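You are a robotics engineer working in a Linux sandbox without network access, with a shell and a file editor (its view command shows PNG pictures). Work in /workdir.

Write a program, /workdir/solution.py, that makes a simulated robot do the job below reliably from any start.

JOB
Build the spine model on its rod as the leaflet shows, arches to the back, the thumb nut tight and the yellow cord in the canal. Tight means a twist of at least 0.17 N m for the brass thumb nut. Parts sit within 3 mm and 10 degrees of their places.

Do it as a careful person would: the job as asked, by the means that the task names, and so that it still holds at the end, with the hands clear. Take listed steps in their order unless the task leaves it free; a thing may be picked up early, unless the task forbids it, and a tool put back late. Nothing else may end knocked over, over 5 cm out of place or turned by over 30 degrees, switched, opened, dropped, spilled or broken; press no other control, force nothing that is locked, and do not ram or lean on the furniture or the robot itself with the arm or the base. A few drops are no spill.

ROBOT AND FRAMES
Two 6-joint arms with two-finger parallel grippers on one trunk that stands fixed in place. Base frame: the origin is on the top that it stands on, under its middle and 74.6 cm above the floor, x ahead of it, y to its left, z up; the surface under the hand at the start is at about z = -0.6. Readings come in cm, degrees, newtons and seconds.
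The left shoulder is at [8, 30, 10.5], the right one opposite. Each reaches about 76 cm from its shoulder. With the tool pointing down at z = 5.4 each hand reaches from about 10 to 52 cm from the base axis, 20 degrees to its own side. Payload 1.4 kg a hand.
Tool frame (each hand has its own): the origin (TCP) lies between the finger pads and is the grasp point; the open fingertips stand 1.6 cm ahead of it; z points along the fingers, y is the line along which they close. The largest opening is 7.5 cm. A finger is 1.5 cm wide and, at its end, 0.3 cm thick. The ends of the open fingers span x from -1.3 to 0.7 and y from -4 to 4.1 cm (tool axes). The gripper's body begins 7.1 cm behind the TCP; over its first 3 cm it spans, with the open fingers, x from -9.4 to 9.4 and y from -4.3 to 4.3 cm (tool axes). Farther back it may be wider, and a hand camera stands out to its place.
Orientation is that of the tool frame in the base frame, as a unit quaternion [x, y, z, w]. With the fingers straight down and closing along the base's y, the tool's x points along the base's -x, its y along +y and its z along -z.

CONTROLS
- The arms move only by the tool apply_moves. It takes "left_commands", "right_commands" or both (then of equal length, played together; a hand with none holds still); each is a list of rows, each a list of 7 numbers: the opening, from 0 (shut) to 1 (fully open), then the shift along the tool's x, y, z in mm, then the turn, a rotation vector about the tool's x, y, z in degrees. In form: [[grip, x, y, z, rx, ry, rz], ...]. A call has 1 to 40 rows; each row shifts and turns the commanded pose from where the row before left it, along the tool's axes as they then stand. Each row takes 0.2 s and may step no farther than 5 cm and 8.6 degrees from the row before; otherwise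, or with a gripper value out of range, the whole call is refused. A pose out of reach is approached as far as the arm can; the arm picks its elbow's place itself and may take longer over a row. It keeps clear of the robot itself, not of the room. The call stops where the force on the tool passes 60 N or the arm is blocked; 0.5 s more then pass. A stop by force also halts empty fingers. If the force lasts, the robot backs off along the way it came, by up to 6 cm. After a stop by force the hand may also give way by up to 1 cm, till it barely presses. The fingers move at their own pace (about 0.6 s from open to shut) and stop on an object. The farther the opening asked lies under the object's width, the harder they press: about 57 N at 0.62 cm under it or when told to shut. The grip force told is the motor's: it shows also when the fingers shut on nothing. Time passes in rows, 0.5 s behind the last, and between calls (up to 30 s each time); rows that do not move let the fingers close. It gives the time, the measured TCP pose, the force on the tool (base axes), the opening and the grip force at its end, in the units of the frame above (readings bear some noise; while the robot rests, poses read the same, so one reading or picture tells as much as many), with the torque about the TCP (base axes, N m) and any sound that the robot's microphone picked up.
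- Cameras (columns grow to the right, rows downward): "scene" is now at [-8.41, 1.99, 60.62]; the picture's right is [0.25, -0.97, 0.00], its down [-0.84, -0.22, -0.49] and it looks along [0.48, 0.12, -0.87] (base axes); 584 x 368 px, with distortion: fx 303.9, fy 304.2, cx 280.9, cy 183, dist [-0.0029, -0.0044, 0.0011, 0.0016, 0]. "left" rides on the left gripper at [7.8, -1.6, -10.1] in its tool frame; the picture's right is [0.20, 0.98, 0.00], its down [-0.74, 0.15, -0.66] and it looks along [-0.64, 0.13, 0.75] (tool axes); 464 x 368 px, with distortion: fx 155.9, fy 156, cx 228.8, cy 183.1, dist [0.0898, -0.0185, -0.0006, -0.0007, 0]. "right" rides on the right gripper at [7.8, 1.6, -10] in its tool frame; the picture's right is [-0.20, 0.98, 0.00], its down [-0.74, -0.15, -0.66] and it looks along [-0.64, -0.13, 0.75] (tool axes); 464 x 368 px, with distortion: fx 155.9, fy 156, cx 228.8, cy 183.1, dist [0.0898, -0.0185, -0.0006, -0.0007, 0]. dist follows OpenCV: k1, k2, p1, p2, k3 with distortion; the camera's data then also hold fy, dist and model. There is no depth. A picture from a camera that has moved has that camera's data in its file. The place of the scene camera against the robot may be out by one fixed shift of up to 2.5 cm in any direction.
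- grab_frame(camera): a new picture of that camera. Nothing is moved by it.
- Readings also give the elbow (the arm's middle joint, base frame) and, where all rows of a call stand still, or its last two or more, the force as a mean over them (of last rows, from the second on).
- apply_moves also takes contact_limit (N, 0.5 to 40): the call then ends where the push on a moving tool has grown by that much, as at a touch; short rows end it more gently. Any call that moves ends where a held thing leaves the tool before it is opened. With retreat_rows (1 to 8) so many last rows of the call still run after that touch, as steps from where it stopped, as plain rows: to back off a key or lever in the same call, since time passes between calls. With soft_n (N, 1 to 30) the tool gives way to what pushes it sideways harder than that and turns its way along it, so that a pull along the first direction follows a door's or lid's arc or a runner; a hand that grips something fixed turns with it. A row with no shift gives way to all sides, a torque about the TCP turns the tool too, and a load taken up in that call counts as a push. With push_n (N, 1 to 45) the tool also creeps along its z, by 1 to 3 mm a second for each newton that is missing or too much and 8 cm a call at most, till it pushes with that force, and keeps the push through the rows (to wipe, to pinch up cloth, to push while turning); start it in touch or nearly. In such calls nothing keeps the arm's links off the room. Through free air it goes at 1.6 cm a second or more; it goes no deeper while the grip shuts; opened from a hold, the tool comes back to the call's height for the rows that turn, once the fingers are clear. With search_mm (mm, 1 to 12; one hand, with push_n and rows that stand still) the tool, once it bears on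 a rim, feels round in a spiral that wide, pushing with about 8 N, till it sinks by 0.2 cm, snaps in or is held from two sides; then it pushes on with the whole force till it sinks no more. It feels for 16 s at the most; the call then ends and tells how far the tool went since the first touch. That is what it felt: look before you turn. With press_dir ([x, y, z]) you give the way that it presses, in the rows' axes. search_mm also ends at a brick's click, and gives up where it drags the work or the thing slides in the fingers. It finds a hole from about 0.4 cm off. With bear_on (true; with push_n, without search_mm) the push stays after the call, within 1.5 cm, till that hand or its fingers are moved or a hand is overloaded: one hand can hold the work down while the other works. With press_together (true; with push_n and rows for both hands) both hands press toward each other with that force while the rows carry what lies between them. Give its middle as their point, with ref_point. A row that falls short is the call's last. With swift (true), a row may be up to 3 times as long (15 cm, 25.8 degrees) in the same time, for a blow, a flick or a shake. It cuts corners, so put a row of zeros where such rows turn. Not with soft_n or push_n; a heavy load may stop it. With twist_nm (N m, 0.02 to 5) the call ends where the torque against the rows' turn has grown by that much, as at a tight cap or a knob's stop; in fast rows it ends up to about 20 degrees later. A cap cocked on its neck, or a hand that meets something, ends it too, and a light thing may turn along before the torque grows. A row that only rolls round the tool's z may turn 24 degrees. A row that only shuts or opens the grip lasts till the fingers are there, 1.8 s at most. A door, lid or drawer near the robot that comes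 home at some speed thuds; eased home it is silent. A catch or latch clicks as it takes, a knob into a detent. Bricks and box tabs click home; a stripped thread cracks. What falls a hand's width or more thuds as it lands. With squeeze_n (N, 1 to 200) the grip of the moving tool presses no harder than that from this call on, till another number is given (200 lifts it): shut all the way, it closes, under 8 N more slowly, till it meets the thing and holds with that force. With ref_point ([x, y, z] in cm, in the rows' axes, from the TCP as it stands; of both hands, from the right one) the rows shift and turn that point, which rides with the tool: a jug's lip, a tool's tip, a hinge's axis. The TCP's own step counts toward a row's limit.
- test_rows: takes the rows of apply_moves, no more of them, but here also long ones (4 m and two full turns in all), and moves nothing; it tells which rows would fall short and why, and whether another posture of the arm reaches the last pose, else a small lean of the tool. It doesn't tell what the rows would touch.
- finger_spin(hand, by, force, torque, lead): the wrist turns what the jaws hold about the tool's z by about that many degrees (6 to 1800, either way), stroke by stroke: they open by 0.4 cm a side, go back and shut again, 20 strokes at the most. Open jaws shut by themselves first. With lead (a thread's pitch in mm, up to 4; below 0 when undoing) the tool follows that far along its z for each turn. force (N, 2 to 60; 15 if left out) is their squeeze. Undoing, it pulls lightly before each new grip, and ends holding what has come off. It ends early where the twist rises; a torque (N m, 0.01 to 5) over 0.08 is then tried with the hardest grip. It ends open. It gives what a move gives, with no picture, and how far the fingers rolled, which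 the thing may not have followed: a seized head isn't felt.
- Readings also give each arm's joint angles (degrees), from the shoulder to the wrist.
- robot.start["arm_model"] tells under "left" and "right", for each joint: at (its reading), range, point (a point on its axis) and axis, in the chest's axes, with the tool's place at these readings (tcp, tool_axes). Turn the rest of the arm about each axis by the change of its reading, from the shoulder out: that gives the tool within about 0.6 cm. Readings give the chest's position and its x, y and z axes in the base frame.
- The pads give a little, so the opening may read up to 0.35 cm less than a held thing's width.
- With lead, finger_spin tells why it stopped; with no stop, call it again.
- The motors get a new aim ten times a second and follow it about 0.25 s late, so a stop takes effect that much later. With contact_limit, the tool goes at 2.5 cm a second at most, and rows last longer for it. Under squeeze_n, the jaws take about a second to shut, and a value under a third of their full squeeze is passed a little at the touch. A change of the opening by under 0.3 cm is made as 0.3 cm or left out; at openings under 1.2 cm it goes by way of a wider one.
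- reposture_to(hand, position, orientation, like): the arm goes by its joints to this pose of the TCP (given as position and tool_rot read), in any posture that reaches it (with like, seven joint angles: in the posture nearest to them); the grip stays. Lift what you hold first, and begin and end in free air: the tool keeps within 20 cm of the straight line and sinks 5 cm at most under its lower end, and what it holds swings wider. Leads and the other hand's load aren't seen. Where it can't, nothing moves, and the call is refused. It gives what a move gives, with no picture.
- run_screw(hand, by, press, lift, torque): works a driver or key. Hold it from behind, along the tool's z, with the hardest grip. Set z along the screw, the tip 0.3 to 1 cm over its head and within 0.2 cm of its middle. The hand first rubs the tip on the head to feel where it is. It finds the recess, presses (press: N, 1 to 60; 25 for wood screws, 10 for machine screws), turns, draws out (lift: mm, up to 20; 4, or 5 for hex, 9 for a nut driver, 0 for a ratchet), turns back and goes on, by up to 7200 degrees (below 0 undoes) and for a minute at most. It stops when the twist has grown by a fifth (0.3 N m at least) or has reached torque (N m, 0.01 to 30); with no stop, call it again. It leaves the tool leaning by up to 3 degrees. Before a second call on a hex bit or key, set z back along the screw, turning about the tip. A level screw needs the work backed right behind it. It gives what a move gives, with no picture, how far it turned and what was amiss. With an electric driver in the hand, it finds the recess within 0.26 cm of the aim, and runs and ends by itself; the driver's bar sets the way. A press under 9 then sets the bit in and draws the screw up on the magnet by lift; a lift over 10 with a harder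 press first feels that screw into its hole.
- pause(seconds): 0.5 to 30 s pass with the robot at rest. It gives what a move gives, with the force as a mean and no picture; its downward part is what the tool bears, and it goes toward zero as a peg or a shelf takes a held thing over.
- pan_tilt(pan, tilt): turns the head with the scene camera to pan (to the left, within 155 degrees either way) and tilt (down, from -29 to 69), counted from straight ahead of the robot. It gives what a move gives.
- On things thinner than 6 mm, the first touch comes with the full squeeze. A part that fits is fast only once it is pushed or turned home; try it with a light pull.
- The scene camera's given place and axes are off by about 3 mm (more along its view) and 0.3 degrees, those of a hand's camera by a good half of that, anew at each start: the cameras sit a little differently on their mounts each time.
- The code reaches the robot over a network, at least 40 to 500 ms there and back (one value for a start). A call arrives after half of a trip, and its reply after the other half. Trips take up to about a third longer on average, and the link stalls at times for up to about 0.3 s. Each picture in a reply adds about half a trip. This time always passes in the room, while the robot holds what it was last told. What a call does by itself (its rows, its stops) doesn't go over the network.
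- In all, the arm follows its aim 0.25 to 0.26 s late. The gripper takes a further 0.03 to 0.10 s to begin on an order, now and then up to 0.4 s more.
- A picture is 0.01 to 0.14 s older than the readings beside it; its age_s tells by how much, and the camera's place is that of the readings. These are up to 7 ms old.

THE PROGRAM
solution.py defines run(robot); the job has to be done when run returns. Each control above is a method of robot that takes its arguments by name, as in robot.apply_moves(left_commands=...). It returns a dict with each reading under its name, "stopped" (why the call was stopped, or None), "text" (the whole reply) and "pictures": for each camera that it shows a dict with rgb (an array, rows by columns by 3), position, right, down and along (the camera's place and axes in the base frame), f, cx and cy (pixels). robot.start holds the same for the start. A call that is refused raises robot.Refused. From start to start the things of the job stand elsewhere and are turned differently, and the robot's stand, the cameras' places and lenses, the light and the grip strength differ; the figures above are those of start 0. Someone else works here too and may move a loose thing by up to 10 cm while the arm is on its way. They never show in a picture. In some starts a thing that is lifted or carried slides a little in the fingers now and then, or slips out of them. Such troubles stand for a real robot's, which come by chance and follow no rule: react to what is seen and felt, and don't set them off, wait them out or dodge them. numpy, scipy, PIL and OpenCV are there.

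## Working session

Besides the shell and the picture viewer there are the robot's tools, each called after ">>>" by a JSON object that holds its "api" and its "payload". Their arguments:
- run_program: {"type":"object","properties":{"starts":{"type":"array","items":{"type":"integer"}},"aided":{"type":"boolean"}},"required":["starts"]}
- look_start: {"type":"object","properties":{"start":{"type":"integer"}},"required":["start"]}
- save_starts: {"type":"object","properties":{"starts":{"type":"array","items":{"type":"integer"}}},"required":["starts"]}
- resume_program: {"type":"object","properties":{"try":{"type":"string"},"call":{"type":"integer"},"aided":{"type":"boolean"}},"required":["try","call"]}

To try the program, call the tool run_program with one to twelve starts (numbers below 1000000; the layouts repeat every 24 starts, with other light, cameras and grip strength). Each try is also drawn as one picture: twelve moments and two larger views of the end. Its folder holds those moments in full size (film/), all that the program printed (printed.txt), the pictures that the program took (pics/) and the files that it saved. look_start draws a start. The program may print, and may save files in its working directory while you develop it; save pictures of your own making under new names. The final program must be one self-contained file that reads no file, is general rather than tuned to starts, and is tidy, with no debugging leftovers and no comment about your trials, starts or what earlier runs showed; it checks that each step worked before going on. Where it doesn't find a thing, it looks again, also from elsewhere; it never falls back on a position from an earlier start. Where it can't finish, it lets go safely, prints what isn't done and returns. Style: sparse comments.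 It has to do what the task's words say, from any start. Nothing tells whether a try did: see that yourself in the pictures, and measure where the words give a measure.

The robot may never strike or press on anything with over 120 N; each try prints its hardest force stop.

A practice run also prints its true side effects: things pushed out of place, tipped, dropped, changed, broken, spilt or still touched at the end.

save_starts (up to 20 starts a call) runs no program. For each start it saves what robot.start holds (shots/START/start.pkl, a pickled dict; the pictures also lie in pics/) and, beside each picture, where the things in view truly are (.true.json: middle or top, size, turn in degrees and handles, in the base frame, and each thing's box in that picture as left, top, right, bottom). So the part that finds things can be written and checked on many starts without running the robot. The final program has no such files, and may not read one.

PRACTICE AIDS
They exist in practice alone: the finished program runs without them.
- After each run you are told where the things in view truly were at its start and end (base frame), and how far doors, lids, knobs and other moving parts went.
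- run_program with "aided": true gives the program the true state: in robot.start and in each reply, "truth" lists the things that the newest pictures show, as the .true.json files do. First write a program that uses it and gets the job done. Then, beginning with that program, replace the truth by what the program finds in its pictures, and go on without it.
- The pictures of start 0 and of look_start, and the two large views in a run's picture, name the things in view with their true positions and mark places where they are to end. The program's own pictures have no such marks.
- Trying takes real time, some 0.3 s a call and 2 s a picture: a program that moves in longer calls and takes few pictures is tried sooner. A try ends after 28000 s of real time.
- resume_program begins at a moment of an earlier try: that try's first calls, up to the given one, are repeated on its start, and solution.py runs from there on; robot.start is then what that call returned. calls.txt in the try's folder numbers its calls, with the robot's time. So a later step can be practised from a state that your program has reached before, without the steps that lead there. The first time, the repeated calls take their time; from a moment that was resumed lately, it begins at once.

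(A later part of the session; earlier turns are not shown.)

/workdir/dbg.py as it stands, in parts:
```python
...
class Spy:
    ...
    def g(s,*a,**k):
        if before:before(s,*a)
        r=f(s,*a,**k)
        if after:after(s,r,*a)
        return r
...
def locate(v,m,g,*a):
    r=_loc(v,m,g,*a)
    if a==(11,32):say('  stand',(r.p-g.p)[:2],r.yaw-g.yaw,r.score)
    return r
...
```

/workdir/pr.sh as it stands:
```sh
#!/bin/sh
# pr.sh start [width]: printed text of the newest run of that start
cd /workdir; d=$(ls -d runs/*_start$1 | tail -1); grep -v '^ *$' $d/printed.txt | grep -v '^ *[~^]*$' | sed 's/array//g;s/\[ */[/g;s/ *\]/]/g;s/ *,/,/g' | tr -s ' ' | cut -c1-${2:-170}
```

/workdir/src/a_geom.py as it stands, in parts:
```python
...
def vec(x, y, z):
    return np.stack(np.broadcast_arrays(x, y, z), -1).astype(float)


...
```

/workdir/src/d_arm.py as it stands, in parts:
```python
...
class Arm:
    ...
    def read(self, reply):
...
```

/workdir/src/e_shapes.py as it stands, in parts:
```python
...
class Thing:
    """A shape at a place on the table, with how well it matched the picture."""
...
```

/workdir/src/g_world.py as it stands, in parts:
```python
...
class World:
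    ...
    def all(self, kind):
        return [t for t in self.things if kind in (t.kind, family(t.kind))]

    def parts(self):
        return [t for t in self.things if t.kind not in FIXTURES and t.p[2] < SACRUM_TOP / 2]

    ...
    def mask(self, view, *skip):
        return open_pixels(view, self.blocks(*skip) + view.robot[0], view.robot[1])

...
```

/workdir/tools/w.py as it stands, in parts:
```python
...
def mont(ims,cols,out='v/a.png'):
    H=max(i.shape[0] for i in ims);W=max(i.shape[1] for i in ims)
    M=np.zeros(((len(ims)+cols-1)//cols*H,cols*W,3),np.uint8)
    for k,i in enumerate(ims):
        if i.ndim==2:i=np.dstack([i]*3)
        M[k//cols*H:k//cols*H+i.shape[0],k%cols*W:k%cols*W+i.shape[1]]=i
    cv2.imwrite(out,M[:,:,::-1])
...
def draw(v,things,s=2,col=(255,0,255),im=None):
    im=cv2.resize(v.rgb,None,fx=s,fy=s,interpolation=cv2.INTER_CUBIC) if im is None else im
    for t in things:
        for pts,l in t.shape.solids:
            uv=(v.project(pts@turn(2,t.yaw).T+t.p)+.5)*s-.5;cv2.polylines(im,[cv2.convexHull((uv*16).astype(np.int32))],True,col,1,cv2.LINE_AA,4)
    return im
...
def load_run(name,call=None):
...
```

```bash
cd /workdir
./pr.sh 52 420 | grep 'survey\|prepared\| cal ' ; ./pr.sh 52 420 | grep -m1 explored; ./pr.sh 52 120 | grep 'look\|pick\|put' | grep -v disc | head -48
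```

```text
16 survey sta(37,21)0.77 lea(60,43)0.74 hol(47,-19)0.78 pur(21,61)0.77 gre(21,19)0.75 red(40,43)0.74 yel(19,70)0.70 ora(17,47)0.64 cor(48,1)0.69 dis(15,-1)0.95 dis(19,8)0.94 dis(28,6)0.93 dis(31,37)0.93 dis(52,-2)0.93 dis(53,9)0.91 nut(41,5)0.93 col(44,-4)0.81 missing ['vertebra']
68 cal 0.1 185 42 0.07 -0.08
90 cal 0.14 529 55 0.05 -0.09
90 prepared left [34.44 20.57 0.] 0.08 sta(34,21)0.83 lea(57,41)0.79 hol(44,-19)0.76 pur(19,59)0.83 gre(19,19)0.74 red(37,42)0.74 yel(19,70)0.70 ora(14,45)0.77 dis(13,-1)0.94 dis(17,8)0.94 dis(26,6)0.90 dis(29,36)0.91 dis(49,-2)0.85 nut(38,5)0.87 col(41,-4)0.82 dis(50,8)0.87 missing ['vertebra', 'cord']
158 explored sta(34,21)0.83 lea(57,41)0.79 hol(44,-19)0.76 blu(19,59)0.83 gre(19,19)0.74 pur(37,42)0.74 ora(19,70)0.70 red(14,45)0.77 dis(13,-1)0.94 dis(17,8)0.94 dis(26,6)0.90 dis(29,36)0.91 dis(49,-2)0.85 nut(38,5)0.87 col(41,-4)0.82 dis(50,8)0.87 yel(56,71)0.75 cor(44,2)0.68 missing []
186 put [27.5 45.5] 225.0
226 look 37 red True [14.65 44.71] [0.7 -0.18] -131.71 0.74 (([37., 44.4, 1.2]), -1.0, 0)
232 pick red left 180 -20 open 4.86 off [-0.08 0. -0.04]
251 put [20.5 38.5] 240.0
254 look 38 red True [20.65 38.47] [0.13 -0.04] 240.09 0.83 (([37., 44.4, 1.2]), -1.0, 0)
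260 pick red left 180 -20 open 4.86 off [-0.04 0. 0.05]
270 put [13.5 49.] 105.0
277 look 39 red True [13.51 49.21] [0.05 0.18] 105.51 0.74 (([37., 44.4, 1.2]), -1.0, 0)
285 pick red left 0 55 open 4.83 off [-0.01 0. -0.03]
346 look 45 yellow False [17.29 67.7] [-2.2 -2.28] 80.19 0.67 (([17.6, 70.7, 1.1]), -9.0, 0)
353 look 46 yellow False [56.15 70.94] [0.04 -0.19] -18.46 0.64 (([17.6, 70.7, 1.1]), -9.0, 0)
360 look 47 orange True [17.35 67.72] [0.06 0.02] 80.95 0.65 (([37.3, 20.8, 7.6]), -89.0, 0)
370 pick orange left 0 55 open 4.64 off [0.1 -0. -0.09]
405 put [27.5 3.5] 315.0
444 look 54 yellow False [56.47 70.81] [0.33 -0.14] -22.47 0.64 (([37.3, 20.8, 10.8]), -89.0, 0)
447 look 55 green False [56.3 70.96] [-0.18 0.15] -22.32 0.64 (([16.7, 19.9, 1.1]), 63.0, 0)
453 look 56 yellow True [36.88 41.62] [-0.05 0.01] 88.86 0.71 (([37.3, 20.8, 10.8]), -89.0, 0)
459 pick yellow left 0 0 open 5.02 off [0.1 -0. 0.06]
466 put [34.5 38.5] 15.0
471 look 57 yellow True [34.68 38.52] [-0.01 -0.07] 15.6 0.73 (([37.3, 20.8, 10.8]), -89.0, 0)
481 pick yellow left 0 55 open 5.02 off [-0.06 0. -0.02]
538 look 63 green True [56.62 70.76] [0.33 -0.2] -19.62 0.66 (([16.7, 19.9, 1.1]), 63.0, 0)
549 look 64 green True [56.46 70.8] [-0.17 0.04] -18.76 0.66 (([16.7, 19.9, 1.1]), 63.0, 0)
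561 look 65 green True [56.05 71.87] [-0.41 1.07] -18.01 0.66 (([16.7, 19.9, 1.1]), 63.0, 0)
579 look 66 green False [57.54 70.92] [1.49 -0.95] 60.91 0.71 (([16.7, 19.9, 1.1]), 63.0, 0)
583 look 67 blue False [57.65 70.92] [0.11 -0.] 69.98 0.74 (([58.1, 73.7, 1.1]), -16.0, 0)
592 look 68 green True [19.01 18.7] [0.01 0.13] 152.79 0.79 (([16.7, 19.9, 1.1]), 63.0, 0)
599 pick green left 180 -20 open 4.43 off [-0.09 0. 0.03]
611 put [31. 49.] 90.0
619 look 69 green True [31.25 49.26] [0.12 0.35] 90.61 0.76 (([31.3, 52.2, 1.1]), 0.0, 0)
642 look 71 green True [31.37 48.67] [-0.03 -0.08] 88.97 0.76 (([31.5, 51.8, 1.1]), -1.0, 0)
650 pick green left 0 55 open 4.43 off [-0.14 0. -0.09]
778 look 88 blue False [57.76 70.98] [0.69 0.28] 71.12 0.78 (([58.1, 73.7, 1.1]), -16.0, 0)
856 look 100 blue False [57.6 70.86] [0.42 0.28] 71.66 0.81 (([58.1, 73.7, 1.1]), -16.0, 0)
1013 look 123 blue False [57.8 71.] [1.45 0.37] 71.25 0.75 (([58.1, 73.7, 1.1]), -16.0, 0)
```

```bash
cd /workdir && cat tools/plot.py | head -30; cat > /tmp/t.py <<'P'
exec(open('tools/w.py').read())
D,V,W,ch=load_run('036_start52')
print([(t['centre'],t['yaw']) for _,T in D['truth'] for t in T if t['name']=='leaflet'][::20],W.all('leaflet')[0].p,W.all('leaflet')[0].yaw,W.middle,W.yaw)
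ims=[]
for i in(46,63):
    v=V[i];t=Thing('blue',vec(56.3,70.9,0),-20)
    m=W.mask(v,*W.parts());f=locate(v,m,t,2.5,25);g=locate(v,m,Thing('blue',vec(57,69.3,0),86),2.5,25);h=locate(v,m,t,4);print(f.p,f.yaw,f.score,g.p,g.yaw,g.score,h.yaw,h.score)
    v.rgb=(v.rgb*(0.6+0.4*m[...,None])).astype(np.uint8)
    ims+=[draw(v,[f],1.5)]
mont(ims,2)
P
python3 /tmp/t.py
```

```text
import sys;sys.path.insert(0,'tools')
from w import *
def plot(things,mid,yaw,ch,s=2.6,name=''):
    im=np.zeros((int(92*s),int(170*s),3),np.uint8);P=vec(82-np.arange(im.shape[0])[:,None]/s,85-np.arange(im.shape[1])/s,0)
    im[(abs((P-mid)@turn(2,yaw))[...,:2]<[40,60]).all(-1)]=(30,60,40)
    im[block_distance(P,frame_blocks(ch))<0]=90
    for t in things:im[block_distance(P,t.blocks())<0.1]=TIPS.get(t.kind,t.shape.colours[1] if t.kind!='collar' else (255,0,255))
    cv2.putText(im,str(name),(2,16),0,.6,(255,255,0));return im
if __name__=='__main__':
    L=ld('v/layouts.pkl');ch=Chain(ld('shots/0/start.pkl'),'left')
    mont([plot([Thing(*t) for t in L[n][2]],L[n][0],L[n][1],ch,name=n) for n in map(int,sys.argv[1:])],3)
[([56.1, 41.0, 13.2], -90.0)] [56.88 40.75  0.  ] 1.121830685276181 [34.01 19.81  0.  ] 3.0
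[56.38 71.12  0.  ] -18.628027424961328 0.6647518277168274 [57.38 69.21  0.  ] 82.6539386242628 0.7024716351707432 82.8930376291275 0.6998856067657471
[56.65 70.82  0.  ] -18.902927082777023 0.6632399559020996 [57.67 68.9   0.  ] 82.1085705280304 0.7093075526353401 82.42925849854946 0.6940022706985474
```

View /workdir/v/a.png

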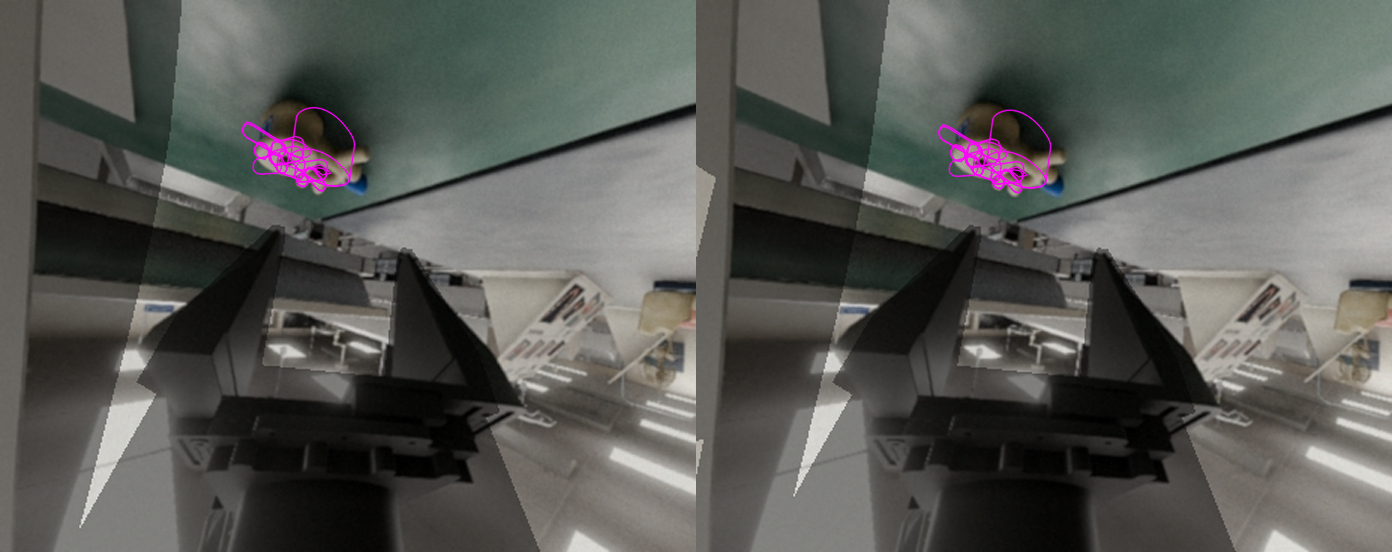

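```bash
cd /workdir && ls && wc -l src/* && ls runs 2>/dev/null | tail
```

```text
dbg.py
kin.py
mk.sh
old
pics
pr.sh
rs.sh
runs
shots
solution.py
src
start0
tools
v
x1.py
x2.py
x3.py
x4.py
x5.py
x6.py
x7.py
  192 src/a_geom.py
  119 src/b_space.py
  143 src/c_calib.py
  132 src/d_arm.py
  122 src/e_shapes.py
  157 src/f_vision.py
  133 src/g_world.py
  179 src/h_rig.py
  228 src/i_plan.py
  285 src/j_job.py
 1690 total
030_start49
031_start49
032_start49
033_start49
034_start49
035_start49
036_start52
036_start53
036_start54
036_start58
```

```bash
cd /workdir && cat src/a_geom.py src/b_space.py src/c_calib.py src/d_arm.py
```

```text
import itertools

import cv2
import numpy as np
from scipy import fft, ndimage
from scipy.optimize import linear_sum_assignment
from scipy.spatial.transform import Rotation

UP = np.array([0.0, 0.0, 1.0])
JOINTS = [0, 1, 3, 4, 5, 6]


def norm(v):
    return np.linalg.norm(v, axis=-1)


def unit(v):
    return v / norm(v)[..., None]


def wrap(angle, period=360.0):
    return (angle + period / 2) % period - period / 2


def vec(x, y, z):
    return np.stack(np.broadcast_arrays(x, y, z), -1).astype(float)


def heading(angle):
    return vec(np.cos(np.radians(angle)), np.sin(np.radians(angle)), 0)


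def bearing(v):
    return np.degrees(np.arctan2(v[..., 1], v[..., 0]))


def apply(rot, v):
    return (rot @ np.asarray(v, float)[..., None])[..., 0]


def turn(axis, angle):
    a = np.radians(angle)
    i, j = (axis + 1) % 3, (axis + 2) % 3
    rot = np.zeros(np.shape(a) + (3, 3))
    rot[..., axis, axis] = 1
    rot[..., i, i] = rot[..., j, j] = np.cos(a)
    rot[..., j, i] = np.sin(a)
    rot[..., i, j] = -np.sin(a)
    return rot


def from_rotvec(degrees):
    return Rotation.from_rotvec(degrees, degrees=True).as_matrix()


def to_rotvec(rot):
    return Rotation.from_matrix(rot).as_rotvec(degrees=True)


def attitude(yaw, tilt):
    """Tool axes with the fingers raised by tilt from straight down toward the heading yaw."""
    return turn(2, yaw) @ turn(1, 180.0 - np.asarray(tilt))


class Chain:
    """Kinematics of one arm, as read from the motors and as calibrated by its camera."""

    # base turn, base shift, joint offsets, sag, play of the first joint, camera turn, camera shift
    SPREAD = np.array([1, 1.5, 1, 1, .7, .7, 1, 1, 2.5, 2, 2, .1, .15, .3, .5, .1,
                       .2, .2, .2, .15, .15, .15])

    def __init__(self, start, side):
        model = start["arm_model"][side]
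        points = np.array(model["point"])[JOINTS] + start["chest position"]
        axes = np.array(model["axis"])[JOINTS]
        at = np.array(model["at"])[JOINTS]
        self.low, self.high = np.array(model["range"])[JOINTS].T
        self.mirror = -np.sign(axes[0, 2])
        self.base = vec(*points[0, :2], points[1, 2])
        fore = points[3] - points[2]
        self.crank = at[1] + at[2] - np.degrees(np.arccos(unit(fore)[2]))
        self.links = norm(np.array([points[1] - self.base, points[2] - points[1], fore,
                                    np.cross(points[4] - points[3], axes[4])]))
        self.hand = np.zeros(3)
        wrist, rot = self.nominal(at)
        self.hand = rot.T @ (np.add(model["tcp"], start["chest position"]) - wrist)
        self.cal = np.zeros(len(self.SPREAD))

    def skeleton(self, q):
        """Shoulder, elbow and both wrist points, and the tool's axes."""
        yaw = -self.mirror * q[..., 0]
        pitch = np.cumsum(q[..., 1:4], -1) - [0, self.crank, 0]
        out = heading(yaw)[..., None, :]
        a = np.radians(np.concatenate([np.full_like(q[..., :1], 90), pitch], -1))[..., None]
        points = self.base + np.cumsum(self.links[:, None] * (np.sin(a) * out + np.cos(a) * UP), -2)
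        rot = (turn(2, yaw) @ turn(1, pitch[..., 2]) @ turn(0, self.mirror * (90 - q[..., 4]))
               @ turn(2, -self.mirror * q[..., 5]))
        return points, rot

    def nominal(self, q):
        points, rot = self.skeleton(q)
        return points[..., 3, :] + apply(rot, self.hand), rot

    def nominal_joints(self, p, rot):
        wrist = p - apply(rot, self.hand) - self.base
        yaw = bearing(wrist)
        local = turn(2, -yaw) @ rot
        pitch = np.degrees(np.arctan2(local[..., 0, 2], local[..., 2, 2])) % 360
        local = turn(1, -pitch) @ local
        swing = np.degrees(np.arctan2(-local[..., 1, 2], local[..., 2, 2]))
        roll = np.degrees(np.arctan2(-local[..., 0, 1], local[..., 0, 0]))
        offset, upper, fore, drop = self.links
        r = norm(wrist[..., :2]) - offset - drop * np.sin(np.radians(pitch))
        z = wrist[..., 2] - drop * np.cos(np.radians(pitch))
        bend = np.arccos(np.clip((r * r + z * z - upper ** 2 - fore ** 2) / (2 * upper * fore), -1, 1))
        q2 = np.degrees(np.arctan2(r, z) - np.arctan2(fore * np.sin(bend), upper + fore * np.cos(bend)))
        q3 = np.degrees(bend) + self.crank
        m = self.mirror
        return np.stack([-m * yaw, q2, q3, pitch - q2 - q3, 90 - m * swing, -m * roll], -1)

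    def joint_error(self, q, cal):
        points, rot = self.skeleton(q)
        yaw = -self.mirror * q[..., 0]
        reach = np.sum((points - self.base) * heading(yaw)[..., None, :], -1)
        levers = np.diff(reach, axis=-1) * [0.33, 0.22, 0.13]
        levers[..., 2] += 0.9 * np.sum(rot[..., 2] * heading(yaw), -1)
        error = np.zeros(q.shape)
        error[..., 1:] = cal[6:11]
        error[..., 1:4] += cal[11:14] * (np.cumsum(levers[..., ::-1], -1)[..., ::-1] - [6, 5, 0])
        error[..., 4] += cal[14] * self.mirror * np.sum(rot[..., 2] * heading(yaw + 90), -1)
        return error

    def pose(self, q, play=0.0, cal=None):
        cal = self.cal if cal is None else cal
        true = q + self.joint_error(q, cal)
        true[..., 0] += cal[15] * play
        p, rot = self.nominal(true)
        lean = from_rotvec(cal[:3])
        return apply(lean, p - self.base) + self.base + cal[3:6], lean @ rot

    def joints(self, p, rot):
        lean = from_rotvec(-self.cal[:3])
        true = self.nominal_joints(apply(lean, p - self.base - self.cal[3:6]) + self.base, lean @ rot)
        return true - self.joint_error(true - self.joint_error(true, self.cal), self.cal)

    def room(self, q):
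        """Degrees left to the nearest joint limit, the stretched elbow or the wrist over the base."""
        limits = np.minimum(q - self.low, self.high - q).min(-1)
        wrist = np.sum((self.skeleton(q)[0][..., 3, :] - self.base) * heading(-self.mirror * q[..., 0]), -1)
        return np.min([limits, (q[..., 2] - self.crank - 12) / 2, 3 * (wrist - 4), 72 - abs(q[..., 4] - 90)], 0)

    def raised(self, q, heights):
        """Postures straight above q or, at the edge of the reach, lifted by the shoulder alone."""
        p, rot = self.pose(q)
        if self.room(self.joints(p + 5 * UP, rot)) > 2:
            return self.joints(p + np.outer(heights, UP), rot)
        return q - np.outer(np.degrees(heights) / norm(p - self.base), np.eye(6)[1])


class Camera:
    """A pinhole camera with lens distortion at a pose."""

    def __init__(self, picture):
        self.rgb = picture["rgb"]
        self.matrix = np.array([[picture["f"], 0, picture["cx"]],
                                [0, picture.get("fy", picture["f"]), picture["cy"]], [0, 0, 1.0]])
        self.dist = np.array(picture.get("dist", np.zeros(5)), float)
        self.p = np.array(picture["position"], float)
        self.rot = Rotation.from_matrix(np.array([picture[k] for k in ("right", "down", "along")]).T).as_matrix()

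    def project(self, points):
        local = (points - self.p) @ self.rot
        depth = np.maximum(local[..., 2], 0.1)
        x, y = local[..., 0] / depth, local[..., 1] / depth
        far = np.maximum(np.hypot(x, y) / 2, 1)
        x, y = x / far, y / far
        k1, k2, p1, p2 = self.dist[:4]
        r = x * x + y * y
        gain = 1 + k1 * r + k2 * r * r
        xy = np.stack([x * gain + 2 * p1 * x * y + p2 * (r + 2 * x * x),
                       y * gain + 2 * p2 * x * y + p1 * (r + 2 * y * y)], -1)
        return xy * np.minimum(far, 5)[..., None] * np.diag(self.matrix)[:2] + self.matrix[:2, 2]

    def rays(self, pixels):
        """Unit rays in the camera's own axes."""
        xy = cv2.undistortPointsIter(np.array(pixels, float).reshape(-1, 1, 2), self.matrix, self.dist,
                                     None, None, (cv2.TERM_CRITERIA_COUNT, 20, 0))[:, 0]
        return unit(vec(*xy.T, 1))

    def on_plane(self, pixels, z):
        rays = self.rays(pixels) @ self.rot.T
        return self.p + rays * ((z - self.p[2]) / np.minimum(rays[:, 2:], -1e-3))


class Trouble(Exception):
    """A step did not go as planned; the caller may look again and retry."""


def block(centre, top, yaw=0.0, half=(0.0, 0.0), radius=0.0):
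    """An upright obstacle: a rectangle with rounded corners that rises to top."""
    return [centre[0], centre[1], yaw, half[0], half[1], radius, top]


def block_distance(points, blocks):
    x, y, yaw, a, b, radius, top = np.array(blocks, np.float32).T
    points = points.astype(np.float32)
    dx, dy = points[..., :1] - x, points[..., 1:2] - y
    c, s = np.cos(np.radians(yaw)), np.sin(np.radians(yaw))
    u, v = np.maximum(abs(c * dx + s * dy) - a, 0), np.maximum(abs(c * dy - s * dx) - b, 0)
    side, above = np.sqrt(u * u + v * v) - radius, points[..., 2:] - top
    outside = np.sqrt(np.maximum(side, 0) ** 2 + np.maximum(above, 0) ** 2)
    return (outside + np.minimum(np.maximum(side, above), 0)).min(-1)


def frame_blocks(chain, pole=75.0):
    frame = [block((0, 0), 3.5, radius=5.8), block((-2, 0), pole, half=(2, 0), radius=4.0)]
    for foot in (chain.base, chain.base * [1, -1, 1]):
        frame += [block(foot, 16.0, radius=6.5), block(foot, 2.6, half=(3.8, 10.2), radius=0.6)]
    return frame


def finger_balls(opening):
    half = opening / 2
    shape = [(0.0, 0.0, 1.0, 0.7), (-0.3, 0.3, 0.0, 0.9), (-1.0, 0.5, -1.0, 1.1),
             (-0.8, 0.9, -3.0, 1.3), (-3.0, 0.9, -3.0, 1.4),
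             (-1.0, 1.2, -5.5, 1.7), (-4.2, 1.2, -5.5, 1.8), (-7.5, 1.2, -6.6, 1.7)]
    return np.array([(x, s * (half + y), z, r) for x, y, z, r in shape for s in (-1, 1)])


def hand_balls(mirror):
    rails = [(x, y, -8.4, 1.8) for x in (-1.2, -4.4, -7.7) for y in (-3, 0, 3)]
    motor = [(-4.4, 0, -11.5, 3.2), (-4.4, 0, -16.0, 3.5)]
    camera = [(x, -mirror * y, -11.2, r) for x, y, r in ((0.5, 0.7, 0.9), (3, 1.0, 0.9), (5.5, 1.3, 0.9))]
    return np.array(rails + motor + camera + [(8.5, -mirror * 1.75, -11.0, 1.75)])


class Body:
    """An arm as a set of balls, the hand's first."""

    ARM_RADII = np.array([3.8, 4.6, 3.8, 3.5, 3.5, 4.5, 5.5, 4.2, 3.8, 3.8])

    def __init__(self, chain, opening, load=None):
        self.chain = chain
        self.load = np.zeros((0, 4)) if load is None else load
        self.tool = np.vstack([self.load, finger_balls(opening), hand_balls(chain.mirror)])
        self.radii = np.r_[self.tool[:, 3], self.ARM_RADII]

    def centres(self, q):
        p, rot = self.chain.pose(q)
        hand = p[..., None, :] + self.tool[:, :3] @ np.swapaxes(rot, -1, -2)
        shoulder, elbow, knuckle, wrist = np.moveaxis(self.chain.skeleton(q)[0], -2, 0)
        across = heading(90 - self.chain.mirror * q[..., 0])
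        motor = wrist + 6.0 * np.cross(unit(wrist - knuckle), across)
        arm = ([motor] + [knuckle + t * (elbow - knuckle) for t in np.linspace(0, 1, 6)]
               + [elbow + t * (shoulder - elbow) for t in (0.25, 0.5, 0.75)])
        return np.concatenate([hand, np.stack(arm, -2)], -2)

    def clearance(self, q, blocks, others=None):
        """The least gap to the table, the blocks, the robot's own frame and the other arm."""
        c, r, n = self.centres(q), self.radii, len(self.tool)
        gaps = [(block_distance(c, blocks) - r).min(-1), (c[..., 2] - r)[..., len(self.load) + 6:].min(-1)]
        gaps.append((block_distance(c[..., :-3, :], frame_blocks(self.chain)) - r[:-3]).min(-1))
        gaps.append((norm(c[..., :n, None, :] - c[..., None, -6:, :]) - r[:n, None] - r[-6:]).min((-1, -2)) - 0.5)
        if others is not None:
            gaps.append((norm(c[..., ::2, None, :] - others[:, :3]) - r[::2, None] - others[:, 3]).min((-1, -2)) - 4)
        return np.where(self.chain.room(q) > 1, np.min(gaps, 0), -9)

    def height(self, q):
        return (self.centres(q)[..., 2] - self.radii).min(-1)


def between(a, b, step=2.0):
    return np.linspace(a, b, int(abs(b - a).max() / step) + 2)[1:]


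def route(chain, start, goal, free):
    """Corners of a free path in joint space, from two trees that grow toward each other."""
    rng = np.random.default_rng(0)
    weight = np.array([1, 1, 1, 0.6, 0.4, 0.3])

    def grow(tree, target):
        branch = min(tree, key=lambda b: norm((b[-1] - target) * weight))
        steps = between(branch[-1], target)
        good = np.cumprod(free(steps)).sum()
        reached = good == len(steps)
        if reached or good > 2:
            tree.append(branch + [steps[-1 if reached else good * 2 // 3]])
        return reached

    trees = [[start]], [[goal]]
    if grow(trees[0], goal):
        return [goal]
    for i in range(600):
        target = start + rng.uniform() * (goal - start) + rng.normal(0, rng.uniform(5, 45), 6)
        if i % 6 < 2:
            p, rot = chain.pose((start, goal)[i % 2])
            target = chain.joints(p + rng.uniform([-7, -7, 0], [7, 7, 14]), rot)
        grow(trees[i % 2], target)
        if grow(trees[1 - i % 2], trees[i % 2][-1][-1]):
            break
    else:
        return None
    corners = trees[0][-1] + trees[1][-1][-2::-1]
    for _ in range(2):
        points = np.vstack([corners[0]] + [between(a, b, 12) for a, b in zip(corners, corners[1:])])
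        kept = [0]
        while kept[-1] < len(points) - 1:
            ahead = range(len(points) - 1, kept[-1] + 1, -1)
            kept.append(next((k for k in ahead if free(between(points[kept[-1]], points[k])).all()), kept[-1] + 1))
        corners = list(points[kept[::-1]])
    return corners[1:]


class View(Camera):
    """A picture whose pose follows the calibration of the arm or head that took it."""

    def __init__(self, picture, owner, q=None, play=0.0, opening=0.0):
        super().__init__(picture)
        self.owner, self.q, self.play, self.opening = owner, q, play, opening
        self.told = self.p, self.rot
        if q is not None:
            p, rot = owner.nominal(q)
            self.told = rot.T @ (self.p - p), rot.T @ self.rot
        self.update()

    def update(self):
        p, rot = view_poses([self], self.owner.cal)
        self.p, self.rot = p[0], rot[0]


class Head:
    """The scene camera's own error: a turn and a shift."""

    SPREAD = np.array([.3, .3, .3, 1.5, 1.5, 1.5, .2, .2, .4])

    def __init__(self):
        self.cal = np.zeros(len(self.SPREAD))


def view_poses(views, cal):
    told_p, told_rot = (np.array([v.told[k] for v in views]) for k in (0, 1))
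    if views[0].q is None:
        return told_p + cal[3:6] + told_rot @ cal[6:9], told_rot @ from_rotvec(cal[:3])
    p, rot = views[0].owner.pose(np.array([v.q for v in views]), np.array([v.play for v in views]), cal)
    return p + apply(rot, told_p + cal[19:22]), rot @ told_rot @ from_rotvec(cal[16:19])


def gripper_free(view):
    mask = np.ones(view.rgb.shape[:2], np.uint8)
    if view.q is not None:
        p, rot = view.owner.pose(view.q, view.play)
        finger = np.array([(0.5, 0, 1.8), (-0.4, 0, 1.8), (0.5, 0.6, 1.8), (-1.2, 0, -6.5), (-0.8, 3.0, -4.2),
                           (-1.2, 3.0, -6.5), (-8, 0, -6.5)]) + [0, view.opening / 2 - 0.15, 0]
        body = np.array(list(itertools.product((-9.4, -1.2), (-5.9, 5.9), (-5.6, -13))))
        for points in (finger, finger * [1, -1, 1], body):
            fill(mask, view.project(p + points @ rot.T), 0)
    return mask


def features(view):
    sift = cv2.SIFT_create(800, contrastThreshold=0.02, enable_precise_upscale=True)
    spots, codes = sift.detectAndCompute(cv2.cvtColor(view.rgb, cv2.COLOR_RGB2GRAY), gripper_free(view))
    if codes is None:
        return UP[None], np.zeros((1, 128))
    return view.rays([s.pt for s in spots]), np.sqrt(codes / codes.sum(1, keepdims=True))


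def matches(first, second):
    likeness = first[1] @ second[1].T
    rows, best = np.arange(len(likeness)), likeness.argmax(1)
    top, mutual = likeness[rows, best], likeness.argmax(0)[best] == rows
    likeness[rows, best] = 0
    good = mutual & (1 - top < 0.55 * (1 - likeness.max(1)))
    return first[0][good], second[0][best[good]]


class Calibration:
    """Fits the errors of both arms and the head to what their cameras saw; the table becomes z = 0."""

    def __init__(self, owners):
        self.owners, self.views, self.found = owners, [], []
        self.pairs = np.zeros((0, 8))
        self.marks = np.zeros((0, 7))
        self.mean = np.concatenate([np.eye(len(o.cal))[5] * 0.6 for o in owners])
        self.spread = np.concatenate([o.SPREAD for o in owners])
        self.adopt(self.mean)

    def split(self, x):
        return np.split(x, np.cumsum([len(o.cal) for o in self.owners])[:-1])

    def adopt(self, x):
        for owner, cal in zip(self.owners, self.split(x)):
            owner.cal = cal.copy()
        for view in self.views:
            view.update()

    def add(self, view):
        new = features(view)
        for i, (other, old) in enumerate(zip(self.views, self.found)):
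            if view.rot[:, 2] @ other.rot[:, 2] < 0.4 or norm(view.p - other.p) < 1:
                continue
            a, b = matches(old, new)
            if len(a) < 16:
                continue
            fit = cv2.findEssentialMat(a[:, :2] / a[:, 2:], b[:, :2] / b[:, 2:], np.eye(3), cv2.RANSAC, 0.99, 0.005)[1]
            keep = np.flatnonzero(fit)
            if len(keep) >= 14:
                keep = keep[::len(keep) // 50 + 1]
                ends = np.tile([i, len(self.views)], (len(keep), 1))
                self.pairs = np.vstack([self.pairs, np.c_[ends, a[keep], b[keep]]])
        self.views.append(view)
        self.found.append(new)

    def mark(self, sightings):
        """Take the tops of well seen parts, whose heights are known, as landmarks."""
        rows = []
        for name, seen in enumerate(sightings):
            for view, thing in seen:
                ray = thing.p + thing.shape.height * UP - view.p
                if thing.score > 0.65 and thing.kind in (*TIPS, "disc", "collar", "nut"):
                    rows.append([self.views.index(view), name, thing.shape.height, norm(ray), *unit(ray @ view.rot)])
        self.marks = np.reshape(rows, (-1, 7))

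    def misfit(self, x):
        p, rot = np.zeros((len(self.views), 3)), np.zeros((len(self.views), 3, 3))
        for owner, cal in zip(self.owners, self.split(x)):
            own = [i for i, v in enumerate(self.views) if v.owner is owner]
            if own:
                p[own], rot[own] = view_poses([self.views[i] for i in own], cal)
        i, j = self.pairs[:, :2].T.astype(int)
        a, b = apply(rot[i], self.pairs[:, 2:5]), apply(rot[j], self.pairs[:, 5:8])
        across_a, across_b = np.cross(p[j] - p[i], a), np.cross(p[j] - p[i], b)
        pairs = np.sum(across_a * b, -1) / np.hypot(norm(across_a), norm(across_b))
        i, name = self.marks[:, :2].T.astype(int)
        rays, distance = apply(rot[i], self.marks[:, 4:]), self.marks[:, 3]
        square = (np.eye(3) - rays[:, None] * rays[..., None]) / distance[:, None, None] ** 2
        eye = p[i] - self.marks[:, 2:3] * UP
        same = (name[:, None] == name).astype(float)
        place = np.linalg.solve(np.tensordot(same, square[:, :2, :2], 1), (same @ apply(square, eye))[:, :2, None])
        marks = apply(square, vec(*place[..., 0].T, 0) - eye) * distance[:, None]
        return pairs, marks

    def solve(self, slack=0.05):
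        x = np.concatenate([o.cal for o in self.owners])
        for width in np.r_[np.geomspace(slack, 0.003, 9), 0.003, 0.003]:
            pairs, marks = self.misfit(x)
            error = np.append(pairs, marks)
            slope = np.array([np.append(*self.misfit(x + step)) - error for step in np.eye(len(x)) * 1e-3]) / 1e-3
            weight = np.r_[np.minimum(1, 60 * len(self.views) / (len(pairs) + 1)) / (1 + (pairs / width) ** 2),
                           np.repeat(2 / (1 + (norm(marks) / width / 2) ** 2), 3)] / 0.004 ** 2
            x = x - np.linalg.solve((slope * weight) @ slope.T + np.diag(self.spread ** -2.0),
                                    (slope * weight) @ error + (x - self.mean) / self.spread ** 2)
        self.adopt(x)
        return np.median(np.append(abs(pairs), norm(marks)))


def straight(start, end, step=1.5, angle=4.0):
    """Poses along a straight move, without the first."""
    shift, twist = end[0] - start[0], to_rotvec(end[1] @ start[1].T)
    t = np.linspace(0, 1, int(max(norm(shift) / step, norm(twist) / angle)) + 2)[1:, None]
    return start[0] + t * shift, from_rotvec(t * twist) @ start[1]


class Arm:
    """Drives one arm along joint paths and makes up for the friction in its joints."""

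    FRICTION = np.array([0.2, 0.42, 0.4, 0.42, 0.3, 0.36])
    STIFFNESS = np.array([80, 80, 80, 10, 10, 10])
    SPAN = 7.5

    def __init__(self, robot, side):
        self.robot, self.side = robot, side
        self.chain = Chain(robot.start, side)
        self.q, self.play, self.grip = None, 0.0, 1.0
        self.read(robot.start)
        self.aim = self.goal = self.q
        self.bias, self.middle = np.zeros(3), np.zeros(3)

    def read(self, reply):
        q = np.array(reply[self.side + "_joint angles"], float)[JOINTS]
        p = self.chain.nominal(q + np.eye(7, 6, -1) * 0.1)[0]
        slope = (p[1:] - p[0]) * 10
        q += slope @ np.linalg.solve(slope.T @ slope + 0.12 * np.eye(3), reply[self.side + "_position"] - p[0])
        if self.q is not None:
            self.play = np.clip(self.play + (q[0] - self.q[0]) / 0.12, -1, 1)
        self.q, self.reply = q, reply
        self.opening = reply[self.side + "_opening"]

    def pose(self):
        return self.chain.pose(self.q, self.play)

    def target(self):
        return self.chain.pose(self.goal)

    def sync(self):
        """Make the robot's commanded pose the one that the arm stands in."""
        self.aim = self.goal = self.q
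        p, rot = self.chain.nominal(self.q)
        try:
            self.read(self.robot.reposture_to(hand=self.side, position=p.tolist(),
                                              orientation=Rotation.from_matrix(rot).as_quat().tolist()))
        except self.robot.Refused:
            pass

    def rows(self, path):
        p, rot = self.chain.nominal(np.vstack([self.aim, path]))
        back = np.swapaxes(rot[:-1], 1, 2)
        return np.c_[np.full(len(back), self.grip), 10 * apply(back, np.diff(p, axis=0)), to_rotvec(back @ rot[1:])]

    def send(self, path, **options):
        rows = self.rows(path)
        pieces = np.maximum(norm(rows[:, 1:4]) / 48, norm(rows[:, 4:]) / 8.3).astype(int) + 1
        path = np.vstack([np.linspace(a, b, n + 1)[1:] for a, b, n in zip([self.aim, *path], path, pieces)])
        for first in range(0, len(path), 40):
            part = path[first:first + 40]
            self.read(self.robot.apply_moves(**{self.side + "_commands": self.rows(part).tolist()}, **options))
            self.aim = part[-1]
            short = any(words in self.reply["text"] for words in ("out of reach", "would meet"))
            if short or self.reply["stopped"]:
                why = self.reply["stopped"] or "fell short"
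                self.sync()
                raise Trouble(f"the {self.side} arm stopped: {why}")

    def follow(self, path, **options):
        lead = self.FRICTION * np.clip(np.diff(np.vstack([self.q, path]), axis=0) / 0.1, -1, 1)
        self.goal = path[-1]
        self.send(path + lead, **options)

    def line(self, p, rot=None, step=1.5, **options):
        start = self.target()
        path = self.chain.joints(*straight(start, (p, start[1] if rot is None else rot), step))
        if self.chain.room(path).min() < 0:
            raise Trouble("out of the arm's reach")
        self.follow(path, **options)

    def swing(self, corners):
        path = [self.goal]
        for corner in corners:
            p, rot = self.chain.nominal(np.linspace(path[-1], corner, 21))
            turns = to_rotvec(rot[1:] @ np.swapaxes(rot[:-1], 1, 2))
            count = 20 * max(norm(np.diff(p, axis=0)).max() / 4.2, norm(turns).max() / 7.5)
            path += list(np.linspace(path[-1], corner, int(count) + 2)[1:])
        self.follow(np.array(path[1:]))

    def shift(self, by, step=1.5):
        self.line(self.target()[0] + by, step=step)

    def lower(self, q):
        """Come down into a posture, with a stop just above it to take out the error."""
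        path = self.chain.raised(q, [3.0, 1.8, 1.0, 0.4, 0.0])
        self.follow(path[:3])
        self.follow(path[3:] + np.clip(path[2] - self.q, -1.2, 1.2))

    def rise(self, height):
        self.follow(self.chain.raised(self.goal, height * np.array([0.15, 0.4, 0.7, 1.0])))

    def hover(self, point, rot, offset, tolerance):
        """Bring the tool's point offset onto point, repeating one approach from above till it lands well."""
        for _ in range(5):
            path = self.chain.joints(point - rot @ offset + self.bias + np.outer([1.5, 0.8, 0.3, 0], UP), rot)
            path[0] -= [0.5, 0, 0, 0, 0.8, 0.8]
            self.follow(path)
            error = point - self.carried(offset)
            self.bias = np.clip(self.bias + 0.8 * error, -0.7, 0.7)
            if norm(error * [1, 1, 0.4]) < tolerance:
                break

    def bear(self, q, point, force, torque):
        """Go to a posture while the hand, held fast, exerts this force at point and this torque."""
        p, rot = self.chain.pose(q + np.eye(7, 6, -1))
        axes = to_rotvec(rot[1:] @ rot[0].T)
        levers = (np.degrees(p[1:] - p[0]) + np.cross(axes, point - p[0])) / 100
        self.follow([q + np.degrees((levers @ force + axes @ torque) / self.STIFFNESS)])
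        self.goal = q

    def carried(self, offset):
        p, rot = self.pose()
        return p + rot @ offset

    def jaws(self, width, **options):
        self.grip = min(width / self.SPAN, 1.0)
        self.send(self.aim[None], **options)

    def view(self):
        picture = self.robot.grab_frame(camera=self.side)["pictures"][self.side]
        return View(picture, self.chain, self.q, self.play, self.opening)
```

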